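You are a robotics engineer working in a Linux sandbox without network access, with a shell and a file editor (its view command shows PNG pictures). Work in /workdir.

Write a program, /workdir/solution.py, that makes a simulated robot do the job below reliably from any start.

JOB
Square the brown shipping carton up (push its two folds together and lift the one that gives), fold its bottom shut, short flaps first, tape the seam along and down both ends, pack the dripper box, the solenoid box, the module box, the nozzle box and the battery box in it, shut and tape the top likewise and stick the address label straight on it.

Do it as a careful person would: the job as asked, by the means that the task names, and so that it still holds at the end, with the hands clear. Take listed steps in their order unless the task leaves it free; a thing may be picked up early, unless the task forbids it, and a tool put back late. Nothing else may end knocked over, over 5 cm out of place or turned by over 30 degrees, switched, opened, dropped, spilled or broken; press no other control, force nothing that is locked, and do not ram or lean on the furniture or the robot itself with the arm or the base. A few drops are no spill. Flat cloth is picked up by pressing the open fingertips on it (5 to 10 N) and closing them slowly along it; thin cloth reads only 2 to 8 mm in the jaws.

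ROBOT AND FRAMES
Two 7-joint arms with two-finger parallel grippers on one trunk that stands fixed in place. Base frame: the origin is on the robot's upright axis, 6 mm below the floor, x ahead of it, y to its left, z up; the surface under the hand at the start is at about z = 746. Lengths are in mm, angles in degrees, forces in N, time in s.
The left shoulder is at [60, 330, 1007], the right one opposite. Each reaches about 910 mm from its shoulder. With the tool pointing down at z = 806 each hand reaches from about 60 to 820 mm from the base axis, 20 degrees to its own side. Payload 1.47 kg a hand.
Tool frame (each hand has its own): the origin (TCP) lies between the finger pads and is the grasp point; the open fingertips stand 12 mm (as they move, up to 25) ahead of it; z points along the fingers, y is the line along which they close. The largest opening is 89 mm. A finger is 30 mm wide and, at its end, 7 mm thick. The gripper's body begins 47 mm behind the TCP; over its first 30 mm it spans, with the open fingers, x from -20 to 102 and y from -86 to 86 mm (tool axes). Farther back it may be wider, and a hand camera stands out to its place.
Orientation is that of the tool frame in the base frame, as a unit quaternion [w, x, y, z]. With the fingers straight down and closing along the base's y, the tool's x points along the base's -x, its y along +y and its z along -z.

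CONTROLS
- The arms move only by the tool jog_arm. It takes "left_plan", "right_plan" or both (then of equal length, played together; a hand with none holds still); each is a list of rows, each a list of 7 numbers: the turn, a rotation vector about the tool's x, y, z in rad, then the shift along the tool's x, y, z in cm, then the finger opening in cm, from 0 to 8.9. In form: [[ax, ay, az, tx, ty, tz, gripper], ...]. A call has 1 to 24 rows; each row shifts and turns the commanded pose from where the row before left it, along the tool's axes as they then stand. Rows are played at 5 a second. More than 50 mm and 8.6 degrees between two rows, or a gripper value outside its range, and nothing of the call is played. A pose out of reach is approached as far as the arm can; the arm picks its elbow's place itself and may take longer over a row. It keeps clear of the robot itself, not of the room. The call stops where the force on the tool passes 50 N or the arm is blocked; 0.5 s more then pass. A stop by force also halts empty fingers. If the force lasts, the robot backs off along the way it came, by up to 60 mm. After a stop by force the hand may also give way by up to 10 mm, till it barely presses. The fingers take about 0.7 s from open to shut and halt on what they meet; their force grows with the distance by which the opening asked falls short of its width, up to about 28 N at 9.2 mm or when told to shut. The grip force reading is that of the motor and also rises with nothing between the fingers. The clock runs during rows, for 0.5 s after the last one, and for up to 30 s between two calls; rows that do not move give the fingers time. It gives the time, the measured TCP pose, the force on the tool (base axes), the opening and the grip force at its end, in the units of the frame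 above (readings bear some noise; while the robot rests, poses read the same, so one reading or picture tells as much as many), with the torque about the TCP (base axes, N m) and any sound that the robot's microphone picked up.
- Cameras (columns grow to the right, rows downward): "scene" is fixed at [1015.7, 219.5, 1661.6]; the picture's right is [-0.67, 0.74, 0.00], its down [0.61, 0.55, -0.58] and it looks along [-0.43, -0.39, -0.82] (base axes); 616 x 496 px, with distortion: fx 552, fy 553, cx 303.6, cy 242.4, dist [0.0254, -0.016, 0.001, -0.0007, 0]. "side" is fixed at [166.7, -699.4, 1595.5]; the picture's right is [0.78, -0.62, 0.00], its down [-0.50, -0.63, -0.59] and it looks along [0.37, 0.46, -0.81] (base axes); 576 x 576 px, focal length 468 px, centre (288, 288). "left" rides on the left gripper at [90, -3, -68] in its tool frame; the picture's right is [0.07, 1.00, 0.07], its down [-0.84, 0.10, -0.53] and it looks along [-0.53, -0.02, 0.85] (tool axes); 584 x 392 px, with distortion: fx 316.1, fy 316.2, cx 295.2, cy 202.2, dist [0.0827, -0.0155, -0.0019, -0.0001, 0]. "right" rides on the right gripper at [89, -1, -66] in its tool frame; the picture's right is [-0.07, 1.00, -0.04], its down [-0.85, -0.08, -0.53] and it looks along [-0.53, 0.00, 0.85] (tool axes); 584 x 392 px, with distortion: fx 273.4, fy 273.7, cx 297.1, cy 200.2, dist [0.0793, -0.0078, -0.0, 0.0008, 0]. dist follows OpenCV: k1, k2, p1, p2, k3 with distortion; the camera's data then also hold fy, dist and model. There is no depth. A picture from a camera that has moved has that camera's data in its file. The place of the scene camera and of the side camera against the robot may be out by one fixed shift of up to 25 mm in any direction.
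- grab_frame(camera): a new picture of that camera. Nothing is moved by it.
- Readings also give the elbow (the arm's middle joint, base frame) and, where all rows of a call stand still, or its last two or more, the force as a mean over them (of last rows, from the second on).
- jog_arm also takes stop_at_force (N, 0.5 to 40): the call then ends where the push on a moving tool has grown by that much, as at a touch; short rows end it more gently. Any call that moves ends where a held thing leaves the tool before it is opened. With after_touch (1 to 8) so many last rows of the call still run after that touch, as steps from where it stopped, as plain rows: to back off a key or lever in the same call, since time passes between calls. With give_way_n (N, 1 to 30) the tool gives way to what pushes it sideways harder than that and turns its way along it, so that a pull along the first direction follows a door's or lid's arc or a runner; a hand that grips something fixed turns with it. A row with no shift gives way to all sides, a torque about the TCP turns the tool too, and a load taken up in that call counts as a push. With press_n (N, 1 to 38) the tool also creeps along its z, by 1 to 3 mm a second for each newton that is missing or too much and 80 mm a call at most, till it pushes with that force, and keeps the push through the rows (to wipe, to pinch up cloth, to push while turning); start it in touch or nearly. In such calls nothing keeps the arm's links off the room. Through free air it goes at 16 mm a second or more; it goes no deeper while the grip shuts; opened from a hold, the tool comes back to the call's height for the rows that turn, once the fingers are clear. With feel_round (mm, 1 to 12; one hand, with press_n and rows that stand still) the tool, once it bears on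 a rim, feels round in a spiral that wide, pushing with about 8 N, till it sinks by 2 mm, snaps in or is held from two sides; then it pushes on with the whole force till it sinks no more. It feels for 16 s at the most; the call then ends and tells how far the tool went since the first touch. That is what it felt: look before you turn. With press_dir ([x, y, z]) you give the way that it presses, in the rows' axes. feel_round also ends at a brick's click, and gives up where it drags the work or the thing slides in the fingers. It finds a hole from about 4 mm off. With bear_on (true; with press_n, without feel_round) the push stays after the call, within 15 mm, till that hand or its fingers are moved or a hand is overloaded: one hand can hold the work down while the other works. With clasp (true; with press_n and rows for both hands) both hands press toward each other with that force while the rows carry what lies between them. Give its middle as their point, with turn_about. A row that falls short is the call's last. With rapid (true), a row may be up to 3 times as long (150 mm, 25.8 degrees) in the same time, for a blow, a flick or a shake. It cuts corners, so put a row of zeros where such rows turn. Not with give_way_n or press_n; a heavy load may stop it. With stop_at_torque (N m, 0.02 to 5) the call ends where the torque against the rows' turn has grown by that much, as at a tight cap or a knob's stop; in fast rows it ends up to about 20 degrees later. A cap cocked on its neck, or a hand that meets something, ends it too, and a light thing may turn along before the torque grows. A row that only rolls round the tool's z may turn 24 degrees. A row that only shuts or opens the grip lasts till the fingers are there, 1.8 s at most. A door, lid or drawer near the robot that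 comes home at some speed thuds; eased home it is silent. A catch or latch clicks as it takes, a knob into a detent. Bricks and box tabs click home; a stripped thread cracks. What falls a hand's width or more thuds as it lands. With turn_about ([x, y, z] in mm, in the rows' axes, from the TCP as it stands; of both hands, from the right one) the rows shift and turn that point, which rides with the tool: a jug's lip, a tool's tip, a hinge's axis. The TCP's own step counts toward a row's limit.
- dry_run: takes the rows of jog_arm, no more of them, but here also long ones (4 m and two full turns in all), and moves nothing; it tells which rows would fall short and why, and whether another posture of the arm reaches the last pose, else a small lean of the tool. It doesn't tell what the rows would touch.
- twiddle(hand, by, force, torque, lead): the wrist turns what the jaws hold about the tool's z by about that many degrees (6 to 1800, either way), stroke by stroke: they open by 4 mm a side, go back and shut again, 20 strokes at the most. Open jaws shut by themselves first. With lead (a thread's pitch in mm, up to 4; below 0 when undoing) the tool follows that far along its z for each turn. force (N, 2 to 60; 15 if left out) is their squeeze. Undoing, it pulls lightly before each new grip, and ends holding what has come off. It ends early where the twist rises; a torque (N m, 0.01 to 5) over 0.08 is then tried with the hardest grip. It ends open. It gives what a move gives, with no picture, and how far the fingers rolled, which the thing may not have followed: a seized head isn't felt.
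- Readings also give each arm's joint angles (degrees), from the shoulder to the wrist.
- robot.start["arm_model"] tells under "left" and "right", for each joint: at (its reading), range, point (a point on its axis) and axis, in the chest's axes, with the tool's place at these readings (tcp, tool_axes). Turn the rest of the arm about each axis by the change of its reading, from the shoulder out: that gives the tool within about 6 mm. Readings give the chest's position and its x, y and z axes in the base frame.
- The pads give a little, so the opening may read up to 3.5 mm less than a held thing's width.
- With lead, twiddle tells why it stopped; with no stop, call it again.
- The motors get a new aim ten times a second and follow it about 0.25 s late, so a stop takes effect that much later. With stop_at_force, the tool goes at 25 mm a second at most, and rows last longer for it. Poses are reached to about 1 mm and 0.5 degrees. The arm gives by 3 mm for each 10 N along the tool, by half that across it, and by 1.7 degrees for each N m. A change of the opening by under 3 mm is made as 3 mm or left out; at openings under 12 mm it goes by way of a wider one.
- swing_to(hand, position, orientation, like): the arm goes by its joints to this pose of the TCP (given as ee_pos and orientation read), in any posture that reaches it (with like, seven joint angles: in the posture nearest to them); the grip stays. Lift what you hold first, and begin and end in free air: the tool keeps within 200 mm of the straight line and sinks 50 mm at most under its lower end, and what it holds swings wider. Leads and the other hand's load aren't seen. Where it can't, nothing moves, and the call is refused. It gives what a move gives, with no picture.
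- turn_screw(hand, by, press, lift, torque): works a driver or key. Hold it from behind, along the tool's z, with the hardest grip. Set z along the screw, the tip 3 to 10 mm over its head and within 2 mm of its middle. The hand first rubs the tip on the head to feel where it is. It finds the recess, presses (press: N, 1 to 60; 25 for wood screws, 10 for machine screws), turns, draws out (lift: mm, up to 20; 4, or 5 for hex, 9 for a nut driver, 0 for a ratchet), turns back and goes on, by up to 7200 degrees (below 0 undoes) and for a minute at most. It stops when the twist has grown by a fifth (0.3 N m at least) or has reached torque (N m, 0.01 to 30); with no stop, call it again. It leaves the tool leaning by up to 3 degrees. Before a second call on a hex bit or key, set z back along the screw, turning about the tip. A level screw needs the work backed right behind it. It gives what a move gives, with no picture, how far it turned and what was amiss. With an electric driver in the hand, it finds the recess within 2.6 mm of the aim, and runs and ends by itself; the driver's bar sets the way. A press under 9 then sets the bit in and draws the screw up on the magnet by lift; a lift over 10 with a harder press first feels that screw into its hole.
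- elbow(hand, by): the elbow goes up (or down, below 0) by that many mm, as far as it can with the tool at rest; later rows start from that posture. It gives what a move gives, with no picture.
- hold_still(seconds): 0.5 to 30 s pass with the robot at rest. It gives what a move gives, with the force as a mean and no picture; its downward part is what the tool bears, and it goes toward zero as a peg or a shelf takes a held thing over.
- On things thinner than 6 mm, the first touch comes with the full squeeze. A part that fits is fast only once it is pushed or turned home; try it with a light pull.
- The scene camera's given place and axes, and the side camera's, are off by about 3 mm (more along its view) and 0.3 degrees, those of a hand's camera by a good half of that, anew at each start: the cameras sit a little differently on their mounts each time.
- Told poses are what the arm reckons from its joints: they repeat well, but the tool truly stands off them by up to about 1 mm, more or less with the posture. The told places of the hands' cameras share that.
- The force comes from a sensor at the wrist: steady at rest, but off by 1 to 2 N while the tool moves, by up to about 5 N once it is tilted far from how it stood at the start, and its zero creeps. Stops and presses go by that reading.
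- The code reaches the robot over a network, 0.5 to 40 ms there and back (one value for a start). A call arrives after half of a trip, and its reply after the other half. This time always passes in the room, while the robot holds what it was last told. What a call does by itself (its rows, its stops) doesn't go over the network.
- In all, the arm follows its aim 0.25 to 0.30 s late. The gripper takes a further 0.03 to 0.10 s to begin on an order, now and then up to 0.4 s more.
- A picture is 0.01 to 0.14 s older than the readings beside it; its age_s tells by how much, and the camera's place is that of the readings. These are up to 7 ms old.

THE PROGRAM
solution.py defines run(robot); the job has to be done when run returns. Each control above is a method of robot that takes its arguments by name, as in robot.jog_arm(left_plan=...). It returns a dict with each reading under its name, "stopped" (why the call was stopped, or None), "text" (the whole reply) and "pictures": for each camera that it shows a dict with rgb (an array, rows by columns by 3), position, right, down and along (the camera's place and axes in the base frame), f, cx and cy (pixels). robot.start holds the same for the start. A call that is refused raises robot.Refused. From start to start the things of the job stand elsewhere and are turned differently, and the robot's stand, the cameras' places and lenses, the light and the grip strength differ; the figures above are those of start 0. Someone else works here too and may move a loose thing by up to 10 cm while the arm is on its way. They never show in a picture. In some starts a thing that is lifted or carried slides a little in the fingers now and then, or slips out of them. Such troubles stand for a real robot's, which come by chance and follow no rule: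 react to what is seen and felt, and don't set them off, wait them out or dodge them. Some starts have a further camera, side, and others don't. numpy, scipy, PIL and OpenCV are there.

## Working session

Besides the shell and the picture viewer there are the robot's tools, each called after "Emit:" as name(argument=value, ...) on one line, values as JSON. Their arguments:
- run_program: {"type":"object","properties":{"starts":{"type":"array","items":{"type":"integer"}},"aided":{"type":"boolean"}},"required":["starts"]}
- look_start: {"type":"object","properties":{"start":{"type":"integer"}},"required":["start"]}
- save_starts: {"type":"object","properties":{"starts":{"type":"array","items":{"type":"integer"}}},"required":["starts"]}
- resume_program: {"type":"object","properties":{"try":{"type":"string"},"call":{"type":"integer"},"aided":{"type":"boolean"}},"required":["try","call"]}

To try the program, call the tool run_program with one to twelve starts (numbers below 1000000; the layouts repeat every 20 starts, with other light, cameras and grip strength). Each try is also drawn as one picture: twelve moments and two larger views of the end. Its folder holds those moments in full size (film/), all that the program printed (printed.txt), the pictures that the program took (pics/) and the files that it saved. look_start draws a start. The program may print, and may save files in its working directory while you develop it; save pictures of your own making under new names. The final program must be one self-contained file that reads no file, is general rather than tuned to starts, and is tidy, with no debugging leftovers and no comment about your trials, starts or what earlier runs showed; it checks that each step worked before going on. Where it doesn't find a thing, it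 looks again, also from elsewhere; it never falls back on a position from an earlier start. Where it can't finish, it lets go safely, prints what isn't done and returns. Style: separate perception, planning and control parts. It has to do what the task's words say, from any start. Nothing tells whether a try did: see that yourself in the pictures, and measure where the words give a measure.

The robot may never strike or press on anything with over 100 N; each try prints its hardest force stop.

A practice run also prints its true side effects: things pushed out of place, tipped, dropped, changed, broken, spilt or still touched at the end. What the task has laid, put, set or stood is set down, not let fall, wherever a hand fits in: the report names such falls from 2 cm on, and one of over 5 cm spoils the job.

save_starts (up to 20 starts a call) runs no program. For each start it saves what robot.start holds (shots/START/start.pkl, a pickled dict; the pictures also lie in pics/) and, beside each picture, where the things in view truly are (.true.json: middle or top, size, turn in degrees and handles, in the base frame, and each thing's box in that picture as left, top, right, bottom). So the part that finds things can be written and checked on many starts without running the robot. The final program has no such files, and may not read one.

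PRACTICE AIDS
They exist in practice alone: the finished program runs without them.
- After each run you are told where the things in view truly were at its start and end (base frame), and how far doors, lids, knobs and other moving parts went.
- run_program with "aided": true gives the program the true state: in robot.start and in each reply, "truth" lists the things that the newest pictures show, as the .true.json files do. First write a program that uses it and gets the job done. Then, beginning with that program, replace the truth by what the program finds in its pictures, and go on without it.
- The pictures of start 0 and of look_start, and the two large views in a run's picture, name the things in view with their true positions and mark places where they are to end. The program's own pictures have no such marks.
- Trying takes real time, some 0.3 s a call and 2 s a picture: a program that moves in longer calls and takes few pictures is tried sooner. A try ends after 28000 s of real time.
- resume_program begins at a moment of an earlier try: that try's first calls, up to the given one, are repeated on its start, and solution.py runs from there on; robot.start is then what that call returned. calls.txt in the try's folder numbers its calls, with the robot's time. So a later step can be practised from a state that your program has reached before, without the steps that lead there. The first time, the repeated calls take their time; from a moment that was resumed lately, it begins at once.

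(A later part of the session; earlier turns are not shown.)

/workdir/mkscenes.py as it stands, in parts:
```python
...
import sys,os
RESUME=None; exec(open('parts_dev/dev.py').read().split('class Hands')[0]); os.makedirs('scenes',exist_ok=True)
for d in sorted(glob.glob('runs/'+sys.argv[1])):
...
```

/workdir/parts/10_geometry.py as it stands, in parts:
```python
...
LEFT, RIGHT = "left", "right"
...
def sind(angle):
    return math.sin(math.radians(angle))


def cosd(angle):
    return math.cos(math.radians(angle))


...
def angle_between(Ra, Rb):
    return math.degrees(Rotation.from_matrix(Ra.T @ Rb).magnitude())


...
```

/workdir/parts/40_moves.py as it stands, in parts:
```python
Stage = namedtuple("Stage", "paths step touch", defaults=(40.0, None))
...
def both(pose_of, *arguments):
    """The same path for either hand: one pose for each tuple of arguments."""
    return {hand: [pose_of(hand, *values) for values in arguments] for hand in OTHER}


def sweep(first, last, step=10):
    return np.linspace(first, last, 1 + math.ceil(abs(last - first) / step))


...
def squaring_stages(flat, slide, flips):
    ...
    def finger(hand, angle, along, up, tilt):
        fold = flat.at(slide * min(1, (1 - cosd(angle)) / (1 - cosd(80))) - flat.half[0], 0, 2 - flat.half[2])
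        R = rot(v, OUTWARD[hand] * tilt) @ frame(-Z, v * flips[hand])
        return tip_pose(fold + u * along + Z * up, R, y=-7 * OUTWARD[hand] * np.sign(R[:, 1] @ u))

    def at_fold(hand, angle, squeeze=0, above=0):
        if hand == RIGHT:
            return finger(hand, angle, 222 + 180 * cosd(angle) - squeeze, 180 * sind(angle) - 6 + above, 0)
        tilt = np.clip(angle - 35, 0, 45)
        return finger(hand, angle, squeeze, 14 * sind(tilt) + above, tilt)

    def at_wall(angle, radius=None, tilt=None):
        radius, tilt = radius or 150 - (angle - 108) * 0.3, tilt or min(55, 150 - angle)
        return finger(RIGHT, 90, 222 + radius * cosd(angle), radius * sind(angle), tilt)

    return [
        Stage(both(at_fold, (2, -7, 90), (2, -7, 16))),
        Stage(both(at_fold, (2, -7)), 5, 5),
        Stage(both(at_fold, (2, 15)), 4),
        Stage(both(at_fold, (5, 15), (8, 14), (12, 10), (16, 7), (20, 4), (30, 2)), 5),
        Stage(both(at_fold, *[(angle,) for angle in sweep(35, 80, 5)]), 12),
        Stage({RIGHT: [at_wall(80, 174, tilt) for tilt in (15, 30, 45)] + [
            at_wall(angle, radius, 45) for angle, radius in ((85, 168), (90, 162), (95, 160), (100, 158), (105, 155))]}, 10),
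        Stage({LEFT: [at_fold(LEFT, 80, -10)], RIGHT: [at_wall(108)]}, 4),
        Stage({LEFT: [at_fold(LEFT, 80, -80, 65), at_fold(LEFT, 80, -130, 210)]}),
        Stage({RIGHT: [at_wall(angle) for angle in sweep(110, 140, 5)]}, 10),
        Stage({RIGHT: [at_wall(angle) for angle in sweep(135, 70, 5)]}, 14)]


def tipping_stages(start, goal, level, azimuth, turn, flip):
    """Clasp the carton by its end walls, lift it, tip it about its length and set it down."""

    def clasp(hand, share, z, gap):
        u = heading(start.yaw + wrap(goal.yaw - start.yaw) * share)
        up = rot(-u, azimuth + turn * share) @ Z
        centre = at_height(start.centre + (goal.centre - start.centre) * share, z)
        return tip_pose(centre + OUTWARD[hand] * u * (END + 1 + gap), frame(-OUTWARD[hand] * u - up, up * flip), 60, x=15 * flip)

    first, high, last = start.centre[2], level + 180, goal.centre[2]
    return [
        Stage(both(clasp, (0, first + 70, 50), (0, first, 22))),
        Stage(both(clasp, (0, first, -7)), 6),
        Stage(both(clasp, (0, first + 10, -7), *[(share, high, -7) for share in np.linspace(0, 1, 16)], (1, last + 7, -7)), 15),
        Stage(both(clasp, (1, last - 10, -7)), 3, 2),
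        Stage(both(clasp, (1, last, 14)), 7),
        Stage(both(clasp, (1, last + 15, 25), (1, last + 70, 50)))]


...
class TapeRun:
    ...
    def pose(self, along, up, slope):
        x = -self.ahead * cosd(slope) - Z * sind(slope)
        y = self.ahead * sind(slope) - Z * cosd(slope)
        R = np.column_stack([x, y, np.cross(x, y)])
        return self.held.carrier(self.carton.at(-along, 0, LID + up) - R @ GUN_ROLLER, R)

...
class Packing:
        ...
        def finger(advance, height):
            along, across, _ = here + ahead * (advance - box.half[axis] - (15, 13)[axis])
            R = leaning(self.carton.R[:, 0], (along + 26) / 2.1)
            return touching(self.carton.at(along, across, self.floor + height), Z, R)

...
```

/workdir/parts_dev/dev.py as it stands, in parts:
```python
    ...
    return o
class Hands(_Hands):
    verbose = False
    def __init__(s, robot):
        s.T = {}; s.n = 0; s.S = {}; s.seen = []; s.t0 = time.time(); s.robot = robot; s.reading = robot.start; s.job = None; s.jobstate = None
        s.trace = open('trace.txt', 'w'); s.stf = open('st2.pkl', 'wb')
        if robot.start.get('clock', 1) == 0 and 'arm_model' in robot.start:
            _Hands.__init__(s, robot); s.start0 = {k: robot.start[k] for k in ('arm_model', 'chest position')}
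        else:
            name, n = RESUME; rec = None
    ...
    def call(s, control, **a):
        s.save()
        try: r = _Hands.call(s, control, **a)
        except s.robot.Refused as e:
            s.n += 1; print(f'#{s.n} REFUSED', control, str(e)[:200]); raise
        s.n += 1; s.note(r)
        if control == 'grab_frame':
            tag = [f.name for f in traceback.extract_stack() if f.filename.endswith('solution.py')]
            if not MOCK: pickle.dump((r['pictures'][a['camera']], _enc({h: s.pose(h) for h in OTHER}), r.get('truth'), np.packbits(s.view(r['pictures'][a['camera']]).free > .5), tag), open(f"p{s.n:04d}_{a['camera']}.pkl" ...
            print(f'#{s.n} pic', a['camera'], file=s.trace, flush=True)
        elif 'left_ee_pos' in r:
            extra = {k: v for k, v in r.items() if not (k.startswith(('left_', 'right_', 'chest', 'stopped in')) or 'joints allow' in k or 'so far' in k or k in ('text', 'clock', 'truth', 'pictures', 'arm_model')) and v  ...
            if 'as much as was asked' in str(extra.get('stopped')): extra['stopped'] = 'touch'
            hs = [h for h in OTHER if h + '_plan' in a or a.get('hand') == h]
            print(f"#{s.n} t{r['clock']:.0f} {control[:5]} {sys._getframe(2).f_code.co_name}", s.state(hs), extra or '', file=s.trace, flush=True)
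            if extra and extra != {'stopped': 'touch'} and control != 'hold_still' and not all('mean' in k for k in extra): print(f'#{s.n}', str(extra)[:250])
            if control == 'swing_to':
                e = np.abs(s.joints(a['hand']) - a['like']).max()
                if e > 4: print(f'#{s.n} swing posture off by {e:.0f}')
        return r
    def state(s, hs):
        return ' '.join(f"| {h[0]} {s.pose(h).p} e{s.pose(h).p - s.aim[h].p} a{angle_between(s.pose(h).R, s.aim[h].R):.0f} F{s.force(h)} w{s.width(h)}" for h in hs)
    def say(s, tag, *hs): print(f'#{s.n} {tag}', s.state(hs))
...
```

```bash
cd /workdir && cut -c1-230 runs/031_start2/trace.txt
```

```text
#1 t4 jog_a approach | r [ 454.7 -584.  1108.6] e[  92.2 -436.2   28.3] a91 F[ 0.3 -0.7  0.3] w88.9 
#2 pic right
#3 t7 jog_a approach | r [ 425.2 -235.4 1107.9] e[-29.6 349.6  -0.2] a0 F[ 0.3 -0.3  0. ] w88.9 
#4 pic right
#5 t9 jog_a approach | l [ 453.1  228.8 1114. ] e[15.6 78.1 96.3] a48 F[ 0.  -0.4  0.2] w88.9 
#6 pic left
#7 t18 jog_a approach | r [627.   -6.8 886.6] e[ 202.2  228.2 -221.5] a26 F[0.4 0.  0.1] w0.0 
#8 t19 jog_a settle | r [624.8  -6.  882.7] e[-2.2  0.8 -3.9] a0 F[0.1 0.  0.2] w0.0 
#9 t20 jog_a feel_level | r [625.1  -6.  812.3] e[ -0.9   0.2 -72.3] a0 F[ 0.2  0.  -0.1] w0.0 
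#10 t23 jog_a feel_level | r [625.1  -5.7 754.7] e[ -0.9   0.5 -59.9] a0 F[0.3 0.  0.3] w0.0 {'stopped': 'touch'}
#11 t25 jog_a shift | r [625.6  -6.  875.4] e[  0.5  -0.3 120.7] a0 F[0. 0. 0.] w0.0 
#12 t32 swing approach | l [314.1 120.8 964.3] e[-138.9 -107.9 -149.6] a36 F[-1.2 -0.3  0.3] w88.9 
#13 t33 swing approach | l [134.  114.  884.6] e[-180.1   -6.8  -79.7] a38 F[-3.8 -1.7  1.8] w88.9 
#14 t36 swing approach | l [279.5  43.6 815.4] e[145.5 -70.4 -69.2] a72 F[-1.1 -0.5  0.4] w88.9 
#15 t38 swing approach | l [435.6 -63.  847.2] e[ 156.1 -106.6   31.8] a69 F[-0.1 -0.2 -0.2] w88.9 
#16 t39 jog_a settle | l [434.8 -63.2 845.7] e[-0.8 -0.2 -1.5] a1 F[-0.2 -0.1  0.2] w0.0 
#17 t41 swing approach | r [ 454.5 -492.5  846.9] e[-170.6 -486.8  -27.8] a87 F[0.4 0.  0.1] w0.0 
#18 t42 jog_a <genexpr> | l [435.5 -63.2 772.8] e[  0.1  -0.1 -73.9] a0 F[ 0.  -0.4 -0.1] w0.0 | r [ 456.1 -493.   773.3] e[  1.6  -0.5 -73.6] a1 F[ 0.5 -0.1 -0.1] w0.0 
#19 t44 jog_a <genexpr> | l [434.3 -63.3 756.7] e[ -1.1  -0.2 -16. ] a0 F[-0.2 -0.4  0.3] w0.0 | r [ 456.2 -493.   757. ] e[  0.7  -0.5 -16. ] a0 F[0.1 0.  0.3] w0.0 
#20 t45 jog_a <genexpr> | l [437.7 -70.2 756.3] e[ 2.3 -7.1 -0.4] a2 F[-6.4 24.8 11.1] w0.0 | r [ 455.5 -486.5  760.1] e[0.  6.  3.1] a2 F[  1.5 -25.9   0.3] w0.0 
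#21 t50 jog_a <genexpr> | l [439.  -88.7 758.3] e[ 2.5 -3.6  1.6] a0 F[-0.6  8.8  6.9] w0.0 | r [ 456.2 -483.2  841.9] e[  1.7 -12.7  84.9] a1 F[ 0.4 -5.7  0.6] w0.0 
#22 t53 jog_a <genexpr> | l [ 441.3 -185.   754.9] e[  4.5 -92.   -1.8] a45 F[-1.2  1.2 -0.6] w0.0 | r [ 455.8 -466.1  928.7] e[ 0.9 14.4 88. ] a0 F[ 0.7 -1.4  2. ] w0.0 
#23 t57 jog_a <genexpr> | r [ 452.7 -411.7  893.8] e[ -1.6  55.1 -34.2] a45 F[ 1.  -3.7  0.2] w0.0 
#24 t58 jog_a <genexpr> | l [ 440.2 -175.4  754.2] e[-0.9  9.1 -0.3] a0 F[-1.3 -0.2 -0.6] w0.0 | r [ 451.8 -403.9  888.4] e[ 0.1  6.9 -5.9] a3 F[ 1.2 -1.7  1.2] w0.0 
#25 t60 jog_a <genexpr> | l [434.7 -54.1 964.3] e[ -5.9 120.5 209.8] a0 F[-0.9 -1.2  0.5] w0.0 
#26 t63 jog_a <genexpr> | r [ 448.3 -331.8  844.5] e[ -3.1  72.1 -43.9] a32 F[ 0.2 -0.4  0.3] w0.0 
#27 t78 hold_ square  
#28 t81 jog_a <genexpr> | r [ 457.5 -507.7  892.2] e[   9.5 -175.4   46.8] a45 F[ 0.7 -0.6 -0.3] w0.0 
#29 t84 jog_a approach | l [ 363.6 -271.  1103.4] e[ -71.4 -216.3  138.9] a44 F[-0.7 -1.6  0.4] w88.9 
#30 t85 jog_a settle | l [ 360.8 -273.2 1103.2] e[-2.8 -2.2 -0.2] a1 F[-0.6 -1.2  0.4] w88.9 
#31 pic left
#32 t89 swing approach | l [ 451.7 -236.  1013.3] e[ 90.   36.4 -89.4] a41 F[-0.3 -0.9  0.2] w88.9 
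#33 t91 swing approach | l [ 557.9 -112.3 1011. ] e[106.2 123.7  -2.3] a33 F[-1.3 -1.6  0.3] w88.9 
#34 t93 swing approach | l [433.2 -76.8 896.7] e[-124.7   35.5 -114.3] a35 F[-1.2 -1.6  1. ] w88.9 
#35 t94 jog_a settle | l [435.  -76.  897.5] e[1.8 0.8 0.8] a0 F[-1.5 -1.7  0.6] w59.7 
#36 t96 swing approach | r [ 416.9 -548.1 1022.7] e[-39.3 -40.2 130.5] a64 F[ 0.8 -0.6 -0.4] w0.0 
#37 t98 swing approach | r [ 453.4 -452.5  897.2] e[  36.5   95.6 -125.5] a56 F[ 0.7 -1.2  0.2] w0.0 
#38 t99 jog_a settle | r [ 453.8 -455.   897.1] e[ 0.4 -2.5 -0.1] a1 F[ 0.6 -1.3 -0.4] w59.7 
#39 t100 jog_a <genexpr> | l [ 436.  -104.3  826.9] e[  2.2 -27.7 -70.2] a0 F[-1.5 -1.7  1. ] w59.7 | r [ 452.8 -427.1  826.7] e[ -0.8  26.5 -70.4] a0 F[ 0.8 -1.3 -0.3] w59.7 
#40 t102 jog_a <genexpr> | l [ 437.  -132.5  827.9] e[  1.7 -27.9   0.8] a0 F[-2.2  1.4  2.7] w61.2 | r [ 451.1 -400.4  826.8] e[-1.  25.3 -0.3] a0 F[ 0.9 -4.7 -1.2] w60.1 
```

View /workdir/runs/031_start2/film.png

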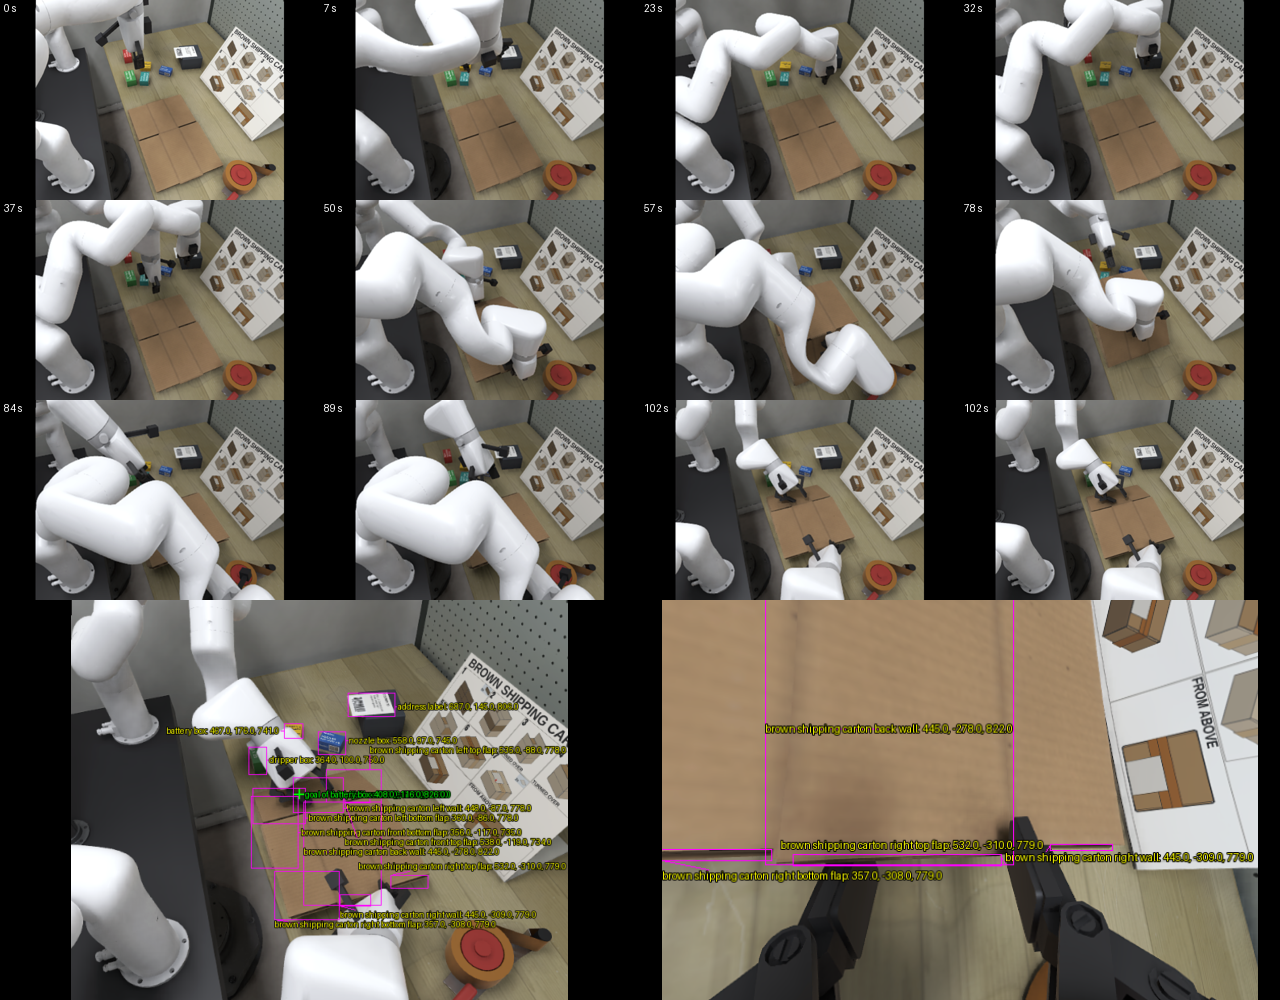

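```bash
cd /workdir && ls runs/031_start2/film runs/031_start2/pics | head -40; python3 - <<'E'
import pickle
f=open('runs/031_start2/st2.pkl','rb'); pickle.load(f); last=None
try:
    while True:
        n,x=pickle.load(f); T=x[1]
        s=[(k,T[k].get('centre'),T[k].get('now'),T[k].get('tilt')) for k in ('carton','right wall','left wall','back wall') if k in T]
        if s!=last: print(n,s); last=s
except EOFError: pass
E
cat parts_dev/x1.py | head -40
```

```text
runs/031_start2/film:
00_0s.png
01_7s.png
02_23s.png
03_32s.png
04_37s.png
05_50s.png
06_57s.png
07_78s.png
08_84s.png
09_89s.png
10_102s.png
11_102s.png

runs/031_start2/pics:
000_left.json
000_left.png
000_right.json
000_right.png
000_scene.json
000_scene.png
000_side.json
000_side.png
002_right.json
002_right.png
005_right.json
005_right.png
007_left.json
007_left.png
042_left.json
042_left.png
0 [('carton', [443.0, -189.0, 732.0], None, 0), ('left wall', [442.0, -169.0, 739.0], 2.0, None), ('back wall', [450.0, -369.0, 742.0], 178.0, None)]
1 [('carton', [443.0, -189.0, 732.0], None, 0), ('right wall', [451.0, -389.0, 735.0], 2.0, None), ('left wall', [442.0, -169.0, 739.0], 2.0, None), ('back wall', [450.0, -369.0, 742.0], 178.0, None)]
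20 [('carton', [444.0, -184.0, 732.0], None, 0), ('right wall', [451.0, -384.0, 737.0], 3.0, None), ('left wall', [443.0, -164.0, 741.0], 3.0, None), ('back wall', [450.0, -364.0, 745.0], 177.1, None)]
21 [('carton', [445.0, -206.0, 732.0], None, 0), ('right wall', [452.0, -394.0, 778.0], 30.5, None), ('left wall', [444.0, -172.0, 781.0], 30.6, None), ('back wall', [451.0, -360.0, 827.0], 149.5, None)]
22 [('carton', [449.0, -318.0, 736.0], None, 2), ('right wall', [454.0, -442.0, 823.0], 84.0, None), ('left wall', [445.0, -219.0, 832.0], 84.0, None), ('back wall', [450.0, -343.0, 918.0], 96.0, None)]
23 [('carton', [449.0, -340.0, 736.0], None, 1), ('right wall', [452.0, -416.0, 820.0], 114.6, None), ('left wall', [442.0, -193.0, 822.0], 114.6, None), ('back wall', [446.0, -268.0, 905.0], 65.4, None)]
24 [('carton', [449.0, -335.0, 734.0], None, 1), ('right wall', [452.0, -409.0, 817.0], 115.7, None), ('left wall', [442.0, -186.0, 818.0], 115.7, None), ('back wall', [445.0, -259.0, 901.0], 64.3, None)]
25 [('carton', [448.0, -330.0, 732.0], None, 0), ('right wall', [451.0, -406.0, 818.0], 113.0, None), ('left wall', [442.0, -186.0, 818.0], 115.7, None), ('back wall', [444.0, -259.0, 901.0], 67.0, None)]
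26 [('carton', [446.0, -267.0, 732.0], None, 0), ('right wall', [449.0, -328.0, 810.0], 123.9, None), ('left wall', [437.0, -105.0, 808.0], 123.9, None), ('back wall', [441.0, -166.0, 885.0], 56.1, None)]
27 [('carton', [446.0, -267.0, 732.0], None, 0), ('right wall', [449.0, -328.0, 810.0], 123.7, None), ('left wall', [437.0, -105.0, 808.0], 123.7, None), ('back wall', [441.0, -167.0, 886.0], 56.3, None)]
28 [('carton', [446.0, -265.0, 732.0], None, 0), ('right wall', [453.0, -412.0, 816.0], 66.1, None), ('left wall', [442.0, -189.0, 817.0], 66.1, None), ('back wall', [449.0, -337.0, 900.0], 113.9, None)]
29 [('carton', [446.0, -265.0, 732.0], None, 0), ('right wall', [453.0, -413.0, 816.0], 66.0, None), ('left wall', [442.0, -189.0, 817.0], 66.1, None), ('back wall', [449.0, -337.0, 900.0], 114.0, None)]
32 [('carton', [446.0, -265.0, 732.0], None, 0), ('right wall', [453.0, -413.0, 816.0], 66.0, None), ('left wall', [442.0, -189.0, 817.0], 66.0, None), ('back wall', [449.0, -337.0, 900.0], 114.0, None)]
37 [('carton', [446.0, -265.0, 732.0], None, 0), ('right wall', [453.0, -377.0, 808.0], 56.9, None), ('left wall', [430.0, -155.0, 811.0], 56.9, None), ('back wall', [447.0, -315.0, 887.0], 123.1, None)]
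38 [('carton', [446.0, -265.0, 732.0], None, 0), ('right wall', [443.0, -375.0, 804.0], 52.6, None), ('left wall', [435.0, -152.0, 807.0], 52.6, None), ('back wall', [441.0, -318.0, 879.0], 127.4, None)]
39 [('carton', [446.0, -265.0, 732.0], None, 0), ('right wall', [443.0, -319.0, 774.0], 27.7, None), ('left wall', [441.0, -97.0, 778.0], 27.7, None), ('back wall', [442.0, -288.0, 820.0], 152.3, None)]
40 [('carton', [446.0, -265.0, 732.0], None, 0), ('right wall', [445.0, -309.0, 779.0], 26.5, None), ('left wall', [448.0, -87.0, 778.0], 26.5, None), ('back wall', [445.0, -278.0, 822.0], 153.5, None)]
def clasp_pose(c,u,s,az,gap,G=60,tilt=45,flip=1):
    up=rot(-u,az)@Z
    R=frame(-s*u*cosd(tilt)-up*sind(tilt),up*flip)
    return tip_pose(c+s*u*(113+gap),R,G,x=15*flip)
def tip(b,c,u,c1,u1,lift,a0,a1,sq=7,flip=-1):
    def path(s):
        P=lambda c,u,az,gap:clasp_pose(c,u,s,az,gap,flip=flip)
        return [P(c+Z*40,u,a0,60),P(c,u,a0,25),P(c,u,a0,-sq)]+[P(at_height(c+(c1-c)*t,lift),unit(u+(u1-u)*t),a0+(a1-a0)*t,-sq) for t in np.linspace(0,1,16)]+[P(c1+Z*6,u1,a1,-sq),P(c1-Z*8,u1,a1,-sq),P(c1,u1,a1,50)]
    W={LEFT:path(-1),RIGHT:path(1)}
    ob=b.planner.obstacles.pop('carton',None)
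    for h in W: b.approach(h,W[h],mind_other=False); print(b.joints(h))
    cut=lambda i,j:{h:W[h][i:j] for h in W}
    b.move(cut(1,2)); b.move(cut(2,3),step=6); b.say('clasp',LEFT,RIGHT); b.ct()
    b.move(cut(3,-2),step=15); b.say('turned',LEFT,RIGHT); b.ct()
    b.move(cut(-2,-1),step=3,touch=2); b.say('down',LEFT,RIGHT); b.look('side'); b.ct()
    b.move({LEFT:shifted(b.aim[LEFT],-u1*50),RIGHT:shifted(b.aim[RIGHT],u1*50)},step=10)
def main(b):
    c = b.T['carton']; u = heading(c['yaw']); v = np.cross(Z, u); zt = c['foot_top_z'][0]; b.S['zt']=zt
    O = at_height(c['centre'], zt); R0 = frame(-Z, v); T=dict(b.T); h=26.5
    ob=b.planner.obstacles; Rt=rot(Z,22)
    ob['bench']=Block(vec(0,0,zt-500),np.eye(3),vec(2000,2000,500))
    ob['wall']=Block(vec(78,600,1000)+Rt[:,1]*500,Rt,vec(2000,500,2000))
    ob['leaflet']=Block(vec(880,70,zt)+Rt[:,0]*150,Rt,vec(150,250,330))
    ob['feeder']=Block(vec(640,393,zt),rot(Z,-47),vec(62,75,78))
    ob['gun']=Block(vec(663,-306,zt),rot(Z,82),vec(155,65,58))
    for n,to in (('battery box',vec(450,470,0)),('nozzle box',vec(430,390,0))):
        for k in range(3):
            b.look('side'); b.look('left'); t=b.T[n]; p=at_height(t['centre'],zt+26); R=frame(-Z,heading(t['yaw'])); to[2]=p[2]+1
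            b.perform(LEFT,[Pose(p+Z*80,R,75),Pose(p,R,75)]); b.grip(LEFT,0); print('grip',b.width(LEFT),b.reading['left_grip_force'])
            R1=frame(-Z,X)
            try:
                b.shift(LEFT,Z*10,step=5); print('grip',b.width(LEFT),b.reading['left_grip_force'],b.force(LEFT)); b.look('left'); print(b.T[n])
                b.move({LEFT:[Pose(p+Z*80,R,0),Pose(to+Z*80,R1,0),Pose(to,R1,0)]},step=25); b.grip(LEFT,75); b.shift(LEFT,Z*80); break
            except Slipped: b.grip(LEFT,75)
    def lp(t,pre=0):
        R=rot(v,-t)@R0
        return tip_pose(O-u*(112-pre)+Z*(2+14*sind(t)),R,0,y=7*np.sign(R[:,1]@u))
    def rq(a,r,t,pre=0,dz=0):
        R=rot(v,t)@R0
        return tip_pose(O+u*(110+r*cosd(a)-pre)+Z*(2+r*sind(a)+dz),R,0,y=-7*np.sign(R[:,1]@u))
```

```bash
cd /workdir
cat > hist.py <<'E'
"""hist.py run from to names... : truth history"""
import pickle,sys,glob
f=open(sorted(glob.glob(f'runs/{sys.argv[1]}*'))[-1]+'/st2.pkl','rb'); pickle.load(f); last={}
try:
    while True:
        n,x=pickle.load(f); T=x[1]; o=[]
        for k in T:
            if any(a==k or (a.endswith('*') and a[:-1] in k) for a in sys.argv[4:]):
                t=T[k]; s=f"{t['now']:.0f}" if 'now' in t else f"{[round(c) for c in t['centre']]} y{t.get('yaw')} t{t.get('tilt')}"
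                if last.get(k)!=s: o.append(''.join(w[0] for w in k.split())+'='+s)
                last[k]=s
        if o and int(sys.argv[2])<=n<=int(sys.argv[3]): print(n,*o)
except EOFError: pass
E
python3 - <<'E'
p='parts/40_moves.py'; s=open(p).read()
s=s.replace("""    def at_wall(angle, radius=None, tilt=None):
        radius, tilt = radius or 150 - (angle - 108) * 0.3, tilt or min(55, 150 - angle)
        return finger(RIGHT, 90, 222 + radius * cosd(angle), radius * sind(angle), tilt)
""","""    def at_wall(angle, radius=150, tilt=45):
        return finger(RIGHT, 90, 222 + radius * cosd(angle), radius * sind(angle), tilt)

    def on_top(angle, above=0):
        return finger(LEFT, 90, 175 + 182 * cosd(angle), 182 * sind(angle) + 7 + above, 20)
""")
s=s.replace("""        Stage({LEFT: [at_fold(LEFT, 80, -80, 65), at_fold(LEFT, 80, -130, 210)]}),
        Stage({RIGHT: [at_wall(angle) for angle in sweep(110, 140, 5)]}, 10),
        Stage({RIGHT: [at_wall(angle) for angle in sweep(135, 70, 5)]}, 14)]
""","""        Stage({LEFT: [at_fold(LEFT, 80, -80, 65), at_fold(LEFT, 80, -130, 215), on_top(112, 45)]}),
        Stage({LEFT: [on_top(112, 15)] + [on_top(angle) for angle in sweep(112, 136, 4)]}, 8),
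        Stage({RIGHT: [at_wall(60, 190)]}),
        Stage({LEFT: [on_top(angle) for angle in sweep(132, 100, 4)] + [on_top(100, 50)]}, 12)]
""")
open(p,'w').write(s)
p='parts_dev/dev.py'; s=open(p).read()
s=s.replace("""e{s.pose(h).p - s.aim[h].p} a{angle_between(s.pose(h).R, s.aim[h].R):.0f} ""","")
s=s.replace("{sys._getframe(2).f_code.co_name}\", s.state(hs)","{_who()}\", s.state(hs)")
s=s.replace("class Hands(_Hands):","""def _who():
    f = sys._getframe(2); last = ''
    while f and type(f.f_locals.get('self', f.f_locals.get('s'))).__name__ != 'Job': last = f.f_code.co_name; f = f.f_back
    return f'{f.f_code.co_name}.{last}' if f else last
class Hands(_Hands):""",1)
open(p,'w').write(s)
E
./b aided 031_start2 11
```

```text
(no output)
```

```bash
cd /workdir && sed -n 1,16p runs/031_start2/calls.txt | cut -c1-150
```

```text
1 4.2 s jog_arm
2 4.2 s grab_frame
3 7.3 s jog_arm
4 7.3 s grab_frame
5 9.1 s jog_arm
6 9.1 s grab_frame
7 17.6 s jog_arm
8 19.1 s jog_arm
9 20.2 s jog_arm
10 23.4 s jog_arm
11 24.7 s jog_arm
12 31.6 s swing_to
13 32.6 s swing_to
14 35.5 s swing_to
15 37.5 s swing_to
16 38.8 s jog_arm
```

Emit:
resume_program(try="031_start2", call=11, aided=true)

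```text
start 2: the program ran to its end; ended at 25 s after 0 calls; force stops 0; side effects: none; picture: runs/032_start2/film.png
truly, at the start (base frame, mm): brown shipping carton middle [443.0, -189.0, 732.0], turned -88.0 degrees; dripper box middle [364.0, 100.0, 750.0], turned -92.0 degrees; brown shipping carton inside top [403.0, -190.0, 824.0], turned -88.0 degrees; solenoid box middle [390.0, 282.0, 752.0], turned 84.0 degrees; module box middle [434.0, 75.0, 747.0], turned 68.0 degrees; nozzle box middle [558.0, 97.0, 745.0], turned -40.0 degrees; battery box middle [467.0, 176.0, 741.0], turned 158.0 degrees; address label middle [687.0, 145.0, 806.0], turned -102.0 degrees; brown shipping carton left bottom flap middle [354.0, -172.0, 739.0], turned to 0.0 degrees (shut 90.0, open 0.0); brown shipping carton left wall middle [442.0, -169.0, 739.0], turned to 2.0 degrees (shut 90.0, open 0.0); brown shipping carton front bottom flap middle [351.0, -193.0, 732.0], turned to 0.0 degrees (shut 90.0, open 0.0); label feeder middle [712.0, 140.0, 768.0], turned -102.0 degrees; brown shipping carton left top flap middle [529.0, -165.0, 739.0], turned to 0.0 degrees (shut 90.0, open 0.0); brown shipping carton front top flap middle [534.0, -185.0, 732.0], turned to 0.0 degrees (shut 90.0, open 0.0); brown shipping carton back bottom flap middle [359.0, -372.0, 742.0], turned to 0.0 degrees (shut 90.0, open 0.0); brown shipping carton back wall middle [450.0, -369.0, 742.0], turned to 178.0 degrees (shut 90.0, open 0.0)
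truly, at the end (base frame, mm): brown shipping carton middle [443.0, -189.0, 732.0], turned -88.0 degrees; dripper box middle [364.0, 100.0, 750.0], turned -92.0 degrees; brown shipping carton inside top [403.0, -190.0, 824.0], turned -88.0 degrees; solenoid box middle [390.0, 282.0, 752.0], turned 84.0 degrees; module box middle [434.0, 75.0, 747.0], turned 68.0 degrees; nozzle box middle [558.0, 97.0, 745.0], turned -40.0 degrees; battery box middle [467.0, 176.0, 741.0], turned 158.0 degrees; address label middle [687.0, 145.0, 806.0], turned -102.0 degrees; label feeder middle [712.0, 140.0, 768.0], turned -102.0 degrees; brown shipping carton left top flap middle [529.0, -165.0, 739.0], turned to 0.0 degrees (shut 90.0, open 0.0); brown shipping carton front top flap middle [534.0, -185.0, 732.0], turned to 0.0 degrees (shut 90.0, open 0.0); brown shipping carton left wall middle [442.0, -169.0, 739.0], turned to 2.0 degrees (shut 90.0, open 0.0); leaflet middle [834.0, -196.0, 863.0], turned -84.0 degrees; brown shipping carton left bottom flap middle [354.0, -172.0, 739.0], turned to 0.0 degrees (shut 90.0, open 0.0); brown shipping carton front bottom flap middle [351.0, -193.0, 732.0], turned to 0.0 degrees (shut 90.0, open 0.0); brown shipping carton back top flap middle [541.0, -365.0, 742.0], turned to 0.0 degrees (shut 90.0, open 0.0)
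truly, parts that move: brown shipping carton left bottom flap turns from 90 (shut) to 0 (open) degrees: 0 at the start, 0 to 0 on the way, 0 at the end; brown shipping carton left wall turns from 90 (shut) to 0 (open) degrees: 2 at the start, 2 to 2 on the way, 2 at the end; brown shipping carton front bottom flap turns from 90 (shut) to 0 (open) degrees: 0 at the start, 0 to 0 on the way, 0 at the end; brown shipping carton left top flap turns from 90 (shut) to 0 (open) degrees: 0 at the start, 0 to 0 on the way, 0 at the end; brown shipping carton front top flap turns from 90 (shut) to 0 (open) degrees: 0 at the start, 0 to 0 on the way, 0 at the end; brown shipping carton back bottom flap turns from 90 (shut) to 0 (open) degrees: 0 at the start, 0 to 0 on the way, 0 at the end; brown shipping carton back wall turns from 90 (shut) to 0 (open) degrees: 178 at the start, 178 to 178 on the way, 178 at the end; brown shipping carton right wall turns from 90 (shut) to 0 (open) degrees: 2 at the start, 2 to 2 on the way, 2 at the end
#11 NOWAY left approach_both _approach_both 1 now [  39.  -10.  -31.  103.   13.   92. -128.] 86.0
why left -1000 [ -7.  41.  64. 106. -43.  61.  77.] self 69 {'wall': (-35, 30, 2), 'other': (28, 55, 18, 1, 6)} slack 28 J 4 jump 19 bend 25 lost 56 / 57
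why left -1000 [ -7.  41.  64. 106. -43.  61.  77.] self 69 {'wall': (-35, 30, 2)} slack 28 J 4 jump 19 bend 25 lost 56 / 57
why right 50 [-61.   3.  39. 136.  -3.  42. -23.] self 102 {} slack 42 J 4 jump 6 bend 99 lost 0 / 39
Traceback (most recent call last):
  File "solution.py", line 1689, in run
    try: main(b)
         ~~~~^^^
  File "solution.py", line 1733, in main
    step(); j.done.append(name); print(f"== #{b.n} t{b.reading['clock']:.0f} cpu{time.process_time():.0f} {name}")
    ~~~~^^
  File "solution.py", line 1434, in square
    hands.approach_both(whole(stages), list(self.obstacles))
    ~~~~~~~~~~~~~~~~~~~^^^^^^^^^^^^^^^^^^^^^^^^^^^^^^^^^^^^^
  File "solution.py", line 1720, in _approach_both
    try: return _ab(s,paths,touched)
                ~~~^^^^^^^^^^^^^^^^^
  File "solution.py", line 1314, in approach_both
    raise NoWay("the arms find no clear way")
<run_path>.NoWay: the arms find no clear way

#11 end, real 1s cpu 2s
```

```bash
cd /workdir && python3 - <<'E'
p='parts/40_moves.py'; s=open(p).read()
a=s.index("    def at_wall(angle, radius=150"); b=s.index("def tipping_stages")
s=s[:a]+'''    def at_wall(angle, radius, tilt=45):
        return finger(RIGHT, 90, 222 + radius * cosd(angle), radius * sind(angle), tilt)

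    def on_top(angle, above=0):
        return finger(RIGHT, 90, 180 + 184 * cosd(angle), 184 * sind(angle) + 12 + above, 45)

    return [
        Stage(both(at_fold, (2, -7, 90), (2, -7, 16))),
        Stage(both(at_fold, (2, -7)), 5, 5),
        Stage(both(at_fold, (2, 15)), 4),
        Stage(both(at_fold, (5, 15), (8, 14), (12, 10), (16, 7), (20, 4), (30, 2)), 5),
        Stage(both(at_fold, *[(angle,) for angle in sweep(35, 80, 5)]), 12),
        Stage({RIGHT: [at_wall(80, 174, tilt) for tilt in (15, 30, 45)]
               + [at_wall(angle, 170) for angle in sweep(85, 100, 5)] + [on_top(110)]}, 10),
        Stage({LEFT: [at_fold(LEFT, 80, -10), at_fold(LEFT, 80, -80, 65), at_fold(LEFT, 80, -130, 210)]}),
        Stage({RIGHT: [on_top(angle) for angle in sweep(115, 136, 5)]}, 8),
        Stage({RIGHT: [on_top(angle) for angle in sweep(130, 95, 5)] + [on_top(70, 50)]}, 12)]


'''+s[b:]
open(p,'w').write(s)
E
./b aided 031_start2 11
```

```text
(no output)
```

Emit:
resume_program(try="031_start2", call=11, aided=true)

```text
start 2: the program ran to its end; ended at 156 s after 58 calls; force stops 0; side effects: none; picture: runs/033_start2/film.png
truly, at the start (base frame, mm): brown shipping carton middle [443.0, -189.0, 732.0], turned -88.0 degrees; dripper box middle [364.0, 100.0, 750.0], turned -92.0 degrees; brown shipping carton inside top [403.0, -190.0, 824.0], turned -88.0 degrees; solenoid box middle [390.0, 282.0, 752.0], turned 84.0 degrees; module box middle [434.0, 75.0, 747.0], turned 68.0 degrees; nozzle box middle [558.0, 97.0, 745.0], turned -40.0 degrees; battery box middle [467.0, 176.0, 741.0], turned 158.0 degrees; address label middle [687.0, 145.0, 806.0], turned -102.0 degrees; brown shipping carton left bottom flap middle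 [354.0, -172.0, 739.0], turned to 0.0 degrees (shut 90.0, open 0.0); brown shipping carton left wall middle [442.0, -169.0, 739.0], turned to 2.0 degrees (shut 90.0, open 0.0); brown shipping carton front bottom flap middle [351.0, -193.0, 732.0], turned to 0.0 degrees (shut 90.0, open 0.0); label feeder middle [712.0, 140.0, 768.0], turned -102.0 degrees; brown shipping carton left top flap middle [529.0, -165.0, 739.0], turned to 0.0 degrees (shut 90.0, open 0.0); brown shipping carton front top flap middle [534.0, -185.0, 732.0], turned to 0.0 degrees (shut 90.0, open 0.0); brown shipping carton back bottom flap middle [359.0, -372.0, 742.0], turned to 0.0 degrees (shut 90.0, open 0.0); brown shipping carton back wall middle [450.0, -369.0, 742.0], turned to 178.0 degrees (shut 90.0, open 0.0)
truly, at the end (base frame, mm): brown shipping carton middle [349.0, -213.0, 867.0], turned -65.0 degrees; dripper box middle [364.0, 100.0, 750.0], turned -92.0 degrees; brown shipping carton inside top [432.0, -175.0, 906.0], turned -65.0 degrees; solenoid box middle [390.0, 282.0, 752.0], turned 84.0 degrees; module box middle [434.0, 75.0, 747.0], turned 68.0 degrees; nozzle box middle [558.0, 97.0, 745.0], turned -40.0 degrees; battery box middle [467.0, 176.0, 741.0], turned 158.0 degrees; address label middle [687.0, 145.0, 806.0], turned -102.0 degrees; brown shipping carton back bottom flap middle [517.0, -142.0, 958.0], turned to 1.1 degrees (shut 90.0, open 0.0); brown shipping carton back wall middle [518.0, -141.0, 867.0], turned to 92.0 degrees (shut 90.0, open 0.0); brown shipping carton left bottom flap middle [403.0, -114.0, 929.0], turned to 64.0 degrees (shut 90.0, open 0.0); brown shipping carton left wall middle [387.0, -76.0, 867.0], turned to 88.0 degrees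 (shut 90.0, open 0.0); brown shipping carton right bottom flap middle [463.0, -238.0, 921.0], turned to 73.9 degrees (shut 90.0, open 0.0); brown shipping carton front bottom flap middle [349.0, -213.0, 958.0], turned to 0.6 degrees (shut 90.0, open 0.0); brown shipping carton back top flap middle [519.0, -141.0, 776.0], turned to -1.1 degrees (shut 90.0, open 0.0); brown shipping carton left top flap middle [387.0, -76.0, 779.0], turned to -0.0 degrees (shut 90.0, open 0.0)
truly, parts that move: brown shipping carton left bottom flap turns from 90 (shut) to 0 (open) degrees: 0 at the start, 0 to 112.1 on the way, 64 at the end; brown shipping carton left wall turns from 90 (shut) to 0 (open) degrees: 2 at the start, 2 to 135 on the way, 88 at the end; brown shipping carton front bottom flap turns from 90 (shut) to 0 (open) degrees: 0 at the start, 0 to 0.6 on the way, 0.6 at the end; brown shipping carton left top flap turns from 90 (shut) to 0 (open) degrees: 0 at the start, 0 to 0 on the way, -0 at the end; brown shipping carton front top flap turns from 90 (shut) to 0 (open) degrees: 0 at the start, 0 to 1.3 on the way, 1.3 at the end; brown shipping carton back bottom flap turns from 90 (shut) to 0 (open) degrees: 0 at the start, 0 to 9.4 on the way, 1.1 at the end; brown shipping carton back wall turns from 90 (shut) to 0 (open) degrees: 178 at the start, 45 to 178 on the way, 92 at the end; brown shipping carton back top flap turns from 90 (shut) to 0 (open) degrees: 0 at the start, -1.1 to 4 on the way, -1.1 at the end
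#12 swing posture off by 5
#31 tube  carton [448.0, -354.0, 732.0] -89.0 0 lw=95 rw=95
   off [35.3  0.   0. ] -1.7 True z 1.8733329231273501
== #31 t84 cpu2 square the carton
#33 swing posture off by 7
#34 swing posture off by 4
#49 open  carton [391.0, -180.0, 867.0] -80.0 90 lw=89
   off [-0.7  0.7  0. ] 0.0 True z 136.87333292312735
== #49 t114 cpu4 stand the carton up
Traceback (most recent call last):
  File "solution.py", line 1687, in run
    try: main(b)
         ~~~~^^^
  File "solution.py", line 1731, in main
    step(); j.done.append(name); print(f"== #{b.n} t{b.reading['clock']:.0f} cpu{time.process_time():.0f} {name}")
    ~~~~^^
  File "solution.py", line 1488, in fold
    hands.bear(LEFT, -Z, 12, self.unloaded, 12)
    ~~~~~~~~~~^^^^^^^^^^^^^^^^^^^^^^^^^^^^^^^^^
  File "solution.py", line 1225, in bear
    raise Failed(f"the {hand} hand finds nothing firm to press on")
<run_path>.Failed: the left hand finds nothing firm to press on

#69 end, real 134s cpu 4s
```

```bash
cd /workdir && sed -n '10,17p;28,60p' runs/033_start2/trace.txt | cut -c1-170; python3 hist.py 033 20 69 carton 'right wall' 'bottom*'
```

```text
#21 t42 jog_a square.play | l [438.1 -70.3 756.5] F[-6.1 24.1 10.5] w0.0 | r [ 455.8 -486.8  760.5] F[  1.4 -26.    0.6] w0.0 
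#22 t46 jog_a square.play | l [438.5 -88.5 758.4] F[-0.6  8.1  4.9] w0.0 | r [ 456.  -483.4  841.8] F[ 0.2 -6.3  1.1] w0.0 
#23 t49 jog_a square.play | l [ 440.9 -185.6  755.5] F[-0.9  0.1 -0.4] w0.0 | r [ 455.5 -466.2  928.5] F[ 0.1 -1.5  2.9] w0.0 
#24 t54 jog_a square.play | r [ 449.7 -345.3  928.9] F[ 0.1 -0.9  0.8] w0.0 
#25 t57 jog_a square.play | l [435.6 -55.2 964.5] F[-1.  -1.1  0.5] w0.0 
#26 t60 jog_a square.play | r [ 447.  -278.5  885.7] F[-0.4 -1.8  6. ] w0.0 
#27 t75 hold_ square.wait  
#28 t80 jog_a square.play | r [ 456.4 -471.8  979.3] F[ 0.4 -0.6 -0.5] w0.0 
#39 t99 jog_a tip.play | l [ 442.4 -193.7  827.7] F[-1.7 -1.9  0.5] w59.7 | r [ 448.5 -514.6  827.1] F[ 0.8 -1.  -0.3] w60.1 
#40 t100 jog_a tip.play | l [ 444.8 -216.5  827.1] F[-2.9  9.   2.8] w60.5 | r [ 447.9 -494.   828.1] F[  1.3 -10.7  -0.7] w60.5 
#41 t103 jog_a tip.play | l [ 452.5 -141.3  913.9] F[-1.8 10.2 -0.1] w60.5 | r [ 472.6 -417.6  914.9] F[  1.2 -12.1  -0.2] w60.8 
#42 t106 jog_a tip.play | l [461.6 -28.5 875.3] F[-5.4 11.3  1.2] w60.8 | r [ 508.3 -301.5  875.9] F[  2.5 -13.5  -0.2] w61.2 
#43 t107 jog_a tip.play | l [462.4 -27.5 870.7] F[-3.2  0.4  0.7] w59.7 | r [ 508.4 -302.1  870.6] F[ 0.7 -2.4 -0.8] w60.1 {'stopped': 'touch'}
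#44 t108 jog_a tip.move | l [460.8 -22.8 871.2] F[-2.8 -1.4  1. ] w59.7 | r [ 509.8 -306.7  871.4] F[ 0.5 -0.3 -0.2] w60.1 
#45 t109 jog_a tip.play | l [456.4 -14.7 869.9] F[-2.3 -1.9  0.9] w59.7 | r [ 510.1 -313.5  870. ] F[ 0.5 -0.6 -0.5] w60.1 
#46 t110 jog_a tip.play | l [450.2  20.4 940. ] F[-2.6 -1.9  1.3] w59.7 | r [ 516.9 -349.6  940.3] F[ 0.2 -0.3 -0.4] w60.1 
#47 t113 jog_a locate_carton.look_at | r [ 460.4 -265.4 1187.9] F[ 0.3 -1.3  0.3] w88.9 
#48 t114 jog_a locate_carton.look_at | r [ 460.4 -266.2 1185.7] F[ 0.3 -0.9 -0.1] w88.9 
#49 pic right
#50 t117 jog_a fold._approach_both | l [ 452.7   -6.1 1060.4] F[-0.4 -0.9 -0.1] w0.0 
#51 t122 jog_a fold._approach_both | r [ 507.4 -317.5 1061.2] F[ 0.4 -0.5  0. ] w0.0 
#52 t123 jog_a fold._approach_both | r [ 508.4 -318.3 1061.9] F[ 0.  -0.5  0. ] w0.0 
#53 t124 jog_a fold.play | l [452.1  -5.5 980.3] F[-0.4 -0.4  0. ] w0.0 | r [ 508.2 -319.4  982.4] F[ 0.4 -0.3  0.4] w0.0 
#54 t129 jog_a fold.play | l [ 469.8 -102.4  916.2] F[-0.3 -0.3  3.9] w0.0 | r [ 492.4 -223.   918.5] F[ 0.7 -0.5  5.8] w0.0 
#55 t133 hold_ fold.wait  
#56 t135 jog_a fold.play | l [ 464.5  -75.4 1080.8] F[ 0.1 -0.7  0. ] w0.0 | r [ 495.1 -251.8 1086.4] F[ 0.3 -0.4  0. ] w0.0 
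#57 t137 jog_a fold._approach | l [ 605.3  -60.8 1063.6] F[-1.5 -1.2  1.1] w0.0 
#58 t138 jog_a fold._approach | l [ 605.3  -58.8 1063. ] F[-1.4 -1.1  0.3] w0.0 
#59 t141 jog_a fold._approach | r [ 467.  -167.7 1063.7] F[ 0.2 -0.4 -0.4] w88.9 
#60 t142 jog_a fold.play | l [605.5 -58.2 978.8] F[-2.  -1.3  1.5] w0.0 | r [ 468.5 -167.7  983.3] F[ 0.3 -0.6  0. ] w88.9 
#61 t144 jog_a fold.play | r [ 492.7 -162.3  923.4] F[-0.8  0.5  3.1] w89.3 
#62 t148 jog_a fold.play | l [534.  -70.5 980.7] F[ 1.4 -1.   3. ] w0.0 
#63 t149 jog_a fold.play | l [529.9 -71.5 975. ] F[-1.7 -1.3  0.9] w0.0 | r [ 466.8 -167.5  988.7] F[ 0.1 -0.7 -0.4] w88.9 
#64 t150 jog_a fold.play | r [ 474.3 -207.  1064.3] F[ 0.5 -0.6 -0.4] w88.9 
#65 t152 jog_a fold.play | l [515.5 -74.4 941. ] F[-1.3 -1.1  1.1] w0.0 
#66 t154 jog_a fold.bear | l [515.7 -74.5 937.8] F[-1.4 -1.   0.8] w0.0 
#67 t155 jog_a fold.bear | l [514.9 -73.8 935.8] F[-1.3 -1.3  1. ] w0.0 
#68 t156 jog_a fold.bear | l [514.9 -74.1 932.2] F[-1.5 -1.2  1. ] w0.0 
#69 t156 jog_a fold.bear | l [515.2 -74.1 929.2] F[-1.7 -1.2  0.9] w0.0 
21 c=[445, -184, 732] y-88.0 t0 rw=3
22 c=[445, -205, 732] y-88.0 t0 rw=30
23 c=[449, -318, 737] y-88.0 t2 rw=84
24 c=[449, -352, 732] y-89.0 t0 lbf=-0 rw=109
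25 rw=108 rbf=0
26 c=[448, -354, 732] y-89.0 t0 rw=135
28 rw=95
36 fbf=1
40 c=[449, -354, 732] y-89.0 t0 rw=89
41 c=[409, -284, 836] y-86.0 t36 rw=90
42 c=[392, -180, 872] y-80.0 t90 rw=89
43 c=[391, -180, 867] y-80.0 t90
54 c=[390, -169, 867] y-80.0 t90 lbf=112 rw=90 rbf=120
56 c=[389, -169, 867] y-80.0 t90 lbf=64 rbf=69
61 c=[395, -168, 867] y-80.0 t90 lbf=93 rbf=94
62 c=[370, -194, 867] y-70.0 t90 lbf=94 bbf=9 rw=88
63 c=[360, -205, 867] y-68.0 t90 lbf=64 bbf=1 rbf=74
65 c=[349, -213, 867] y-65.0 t90
```

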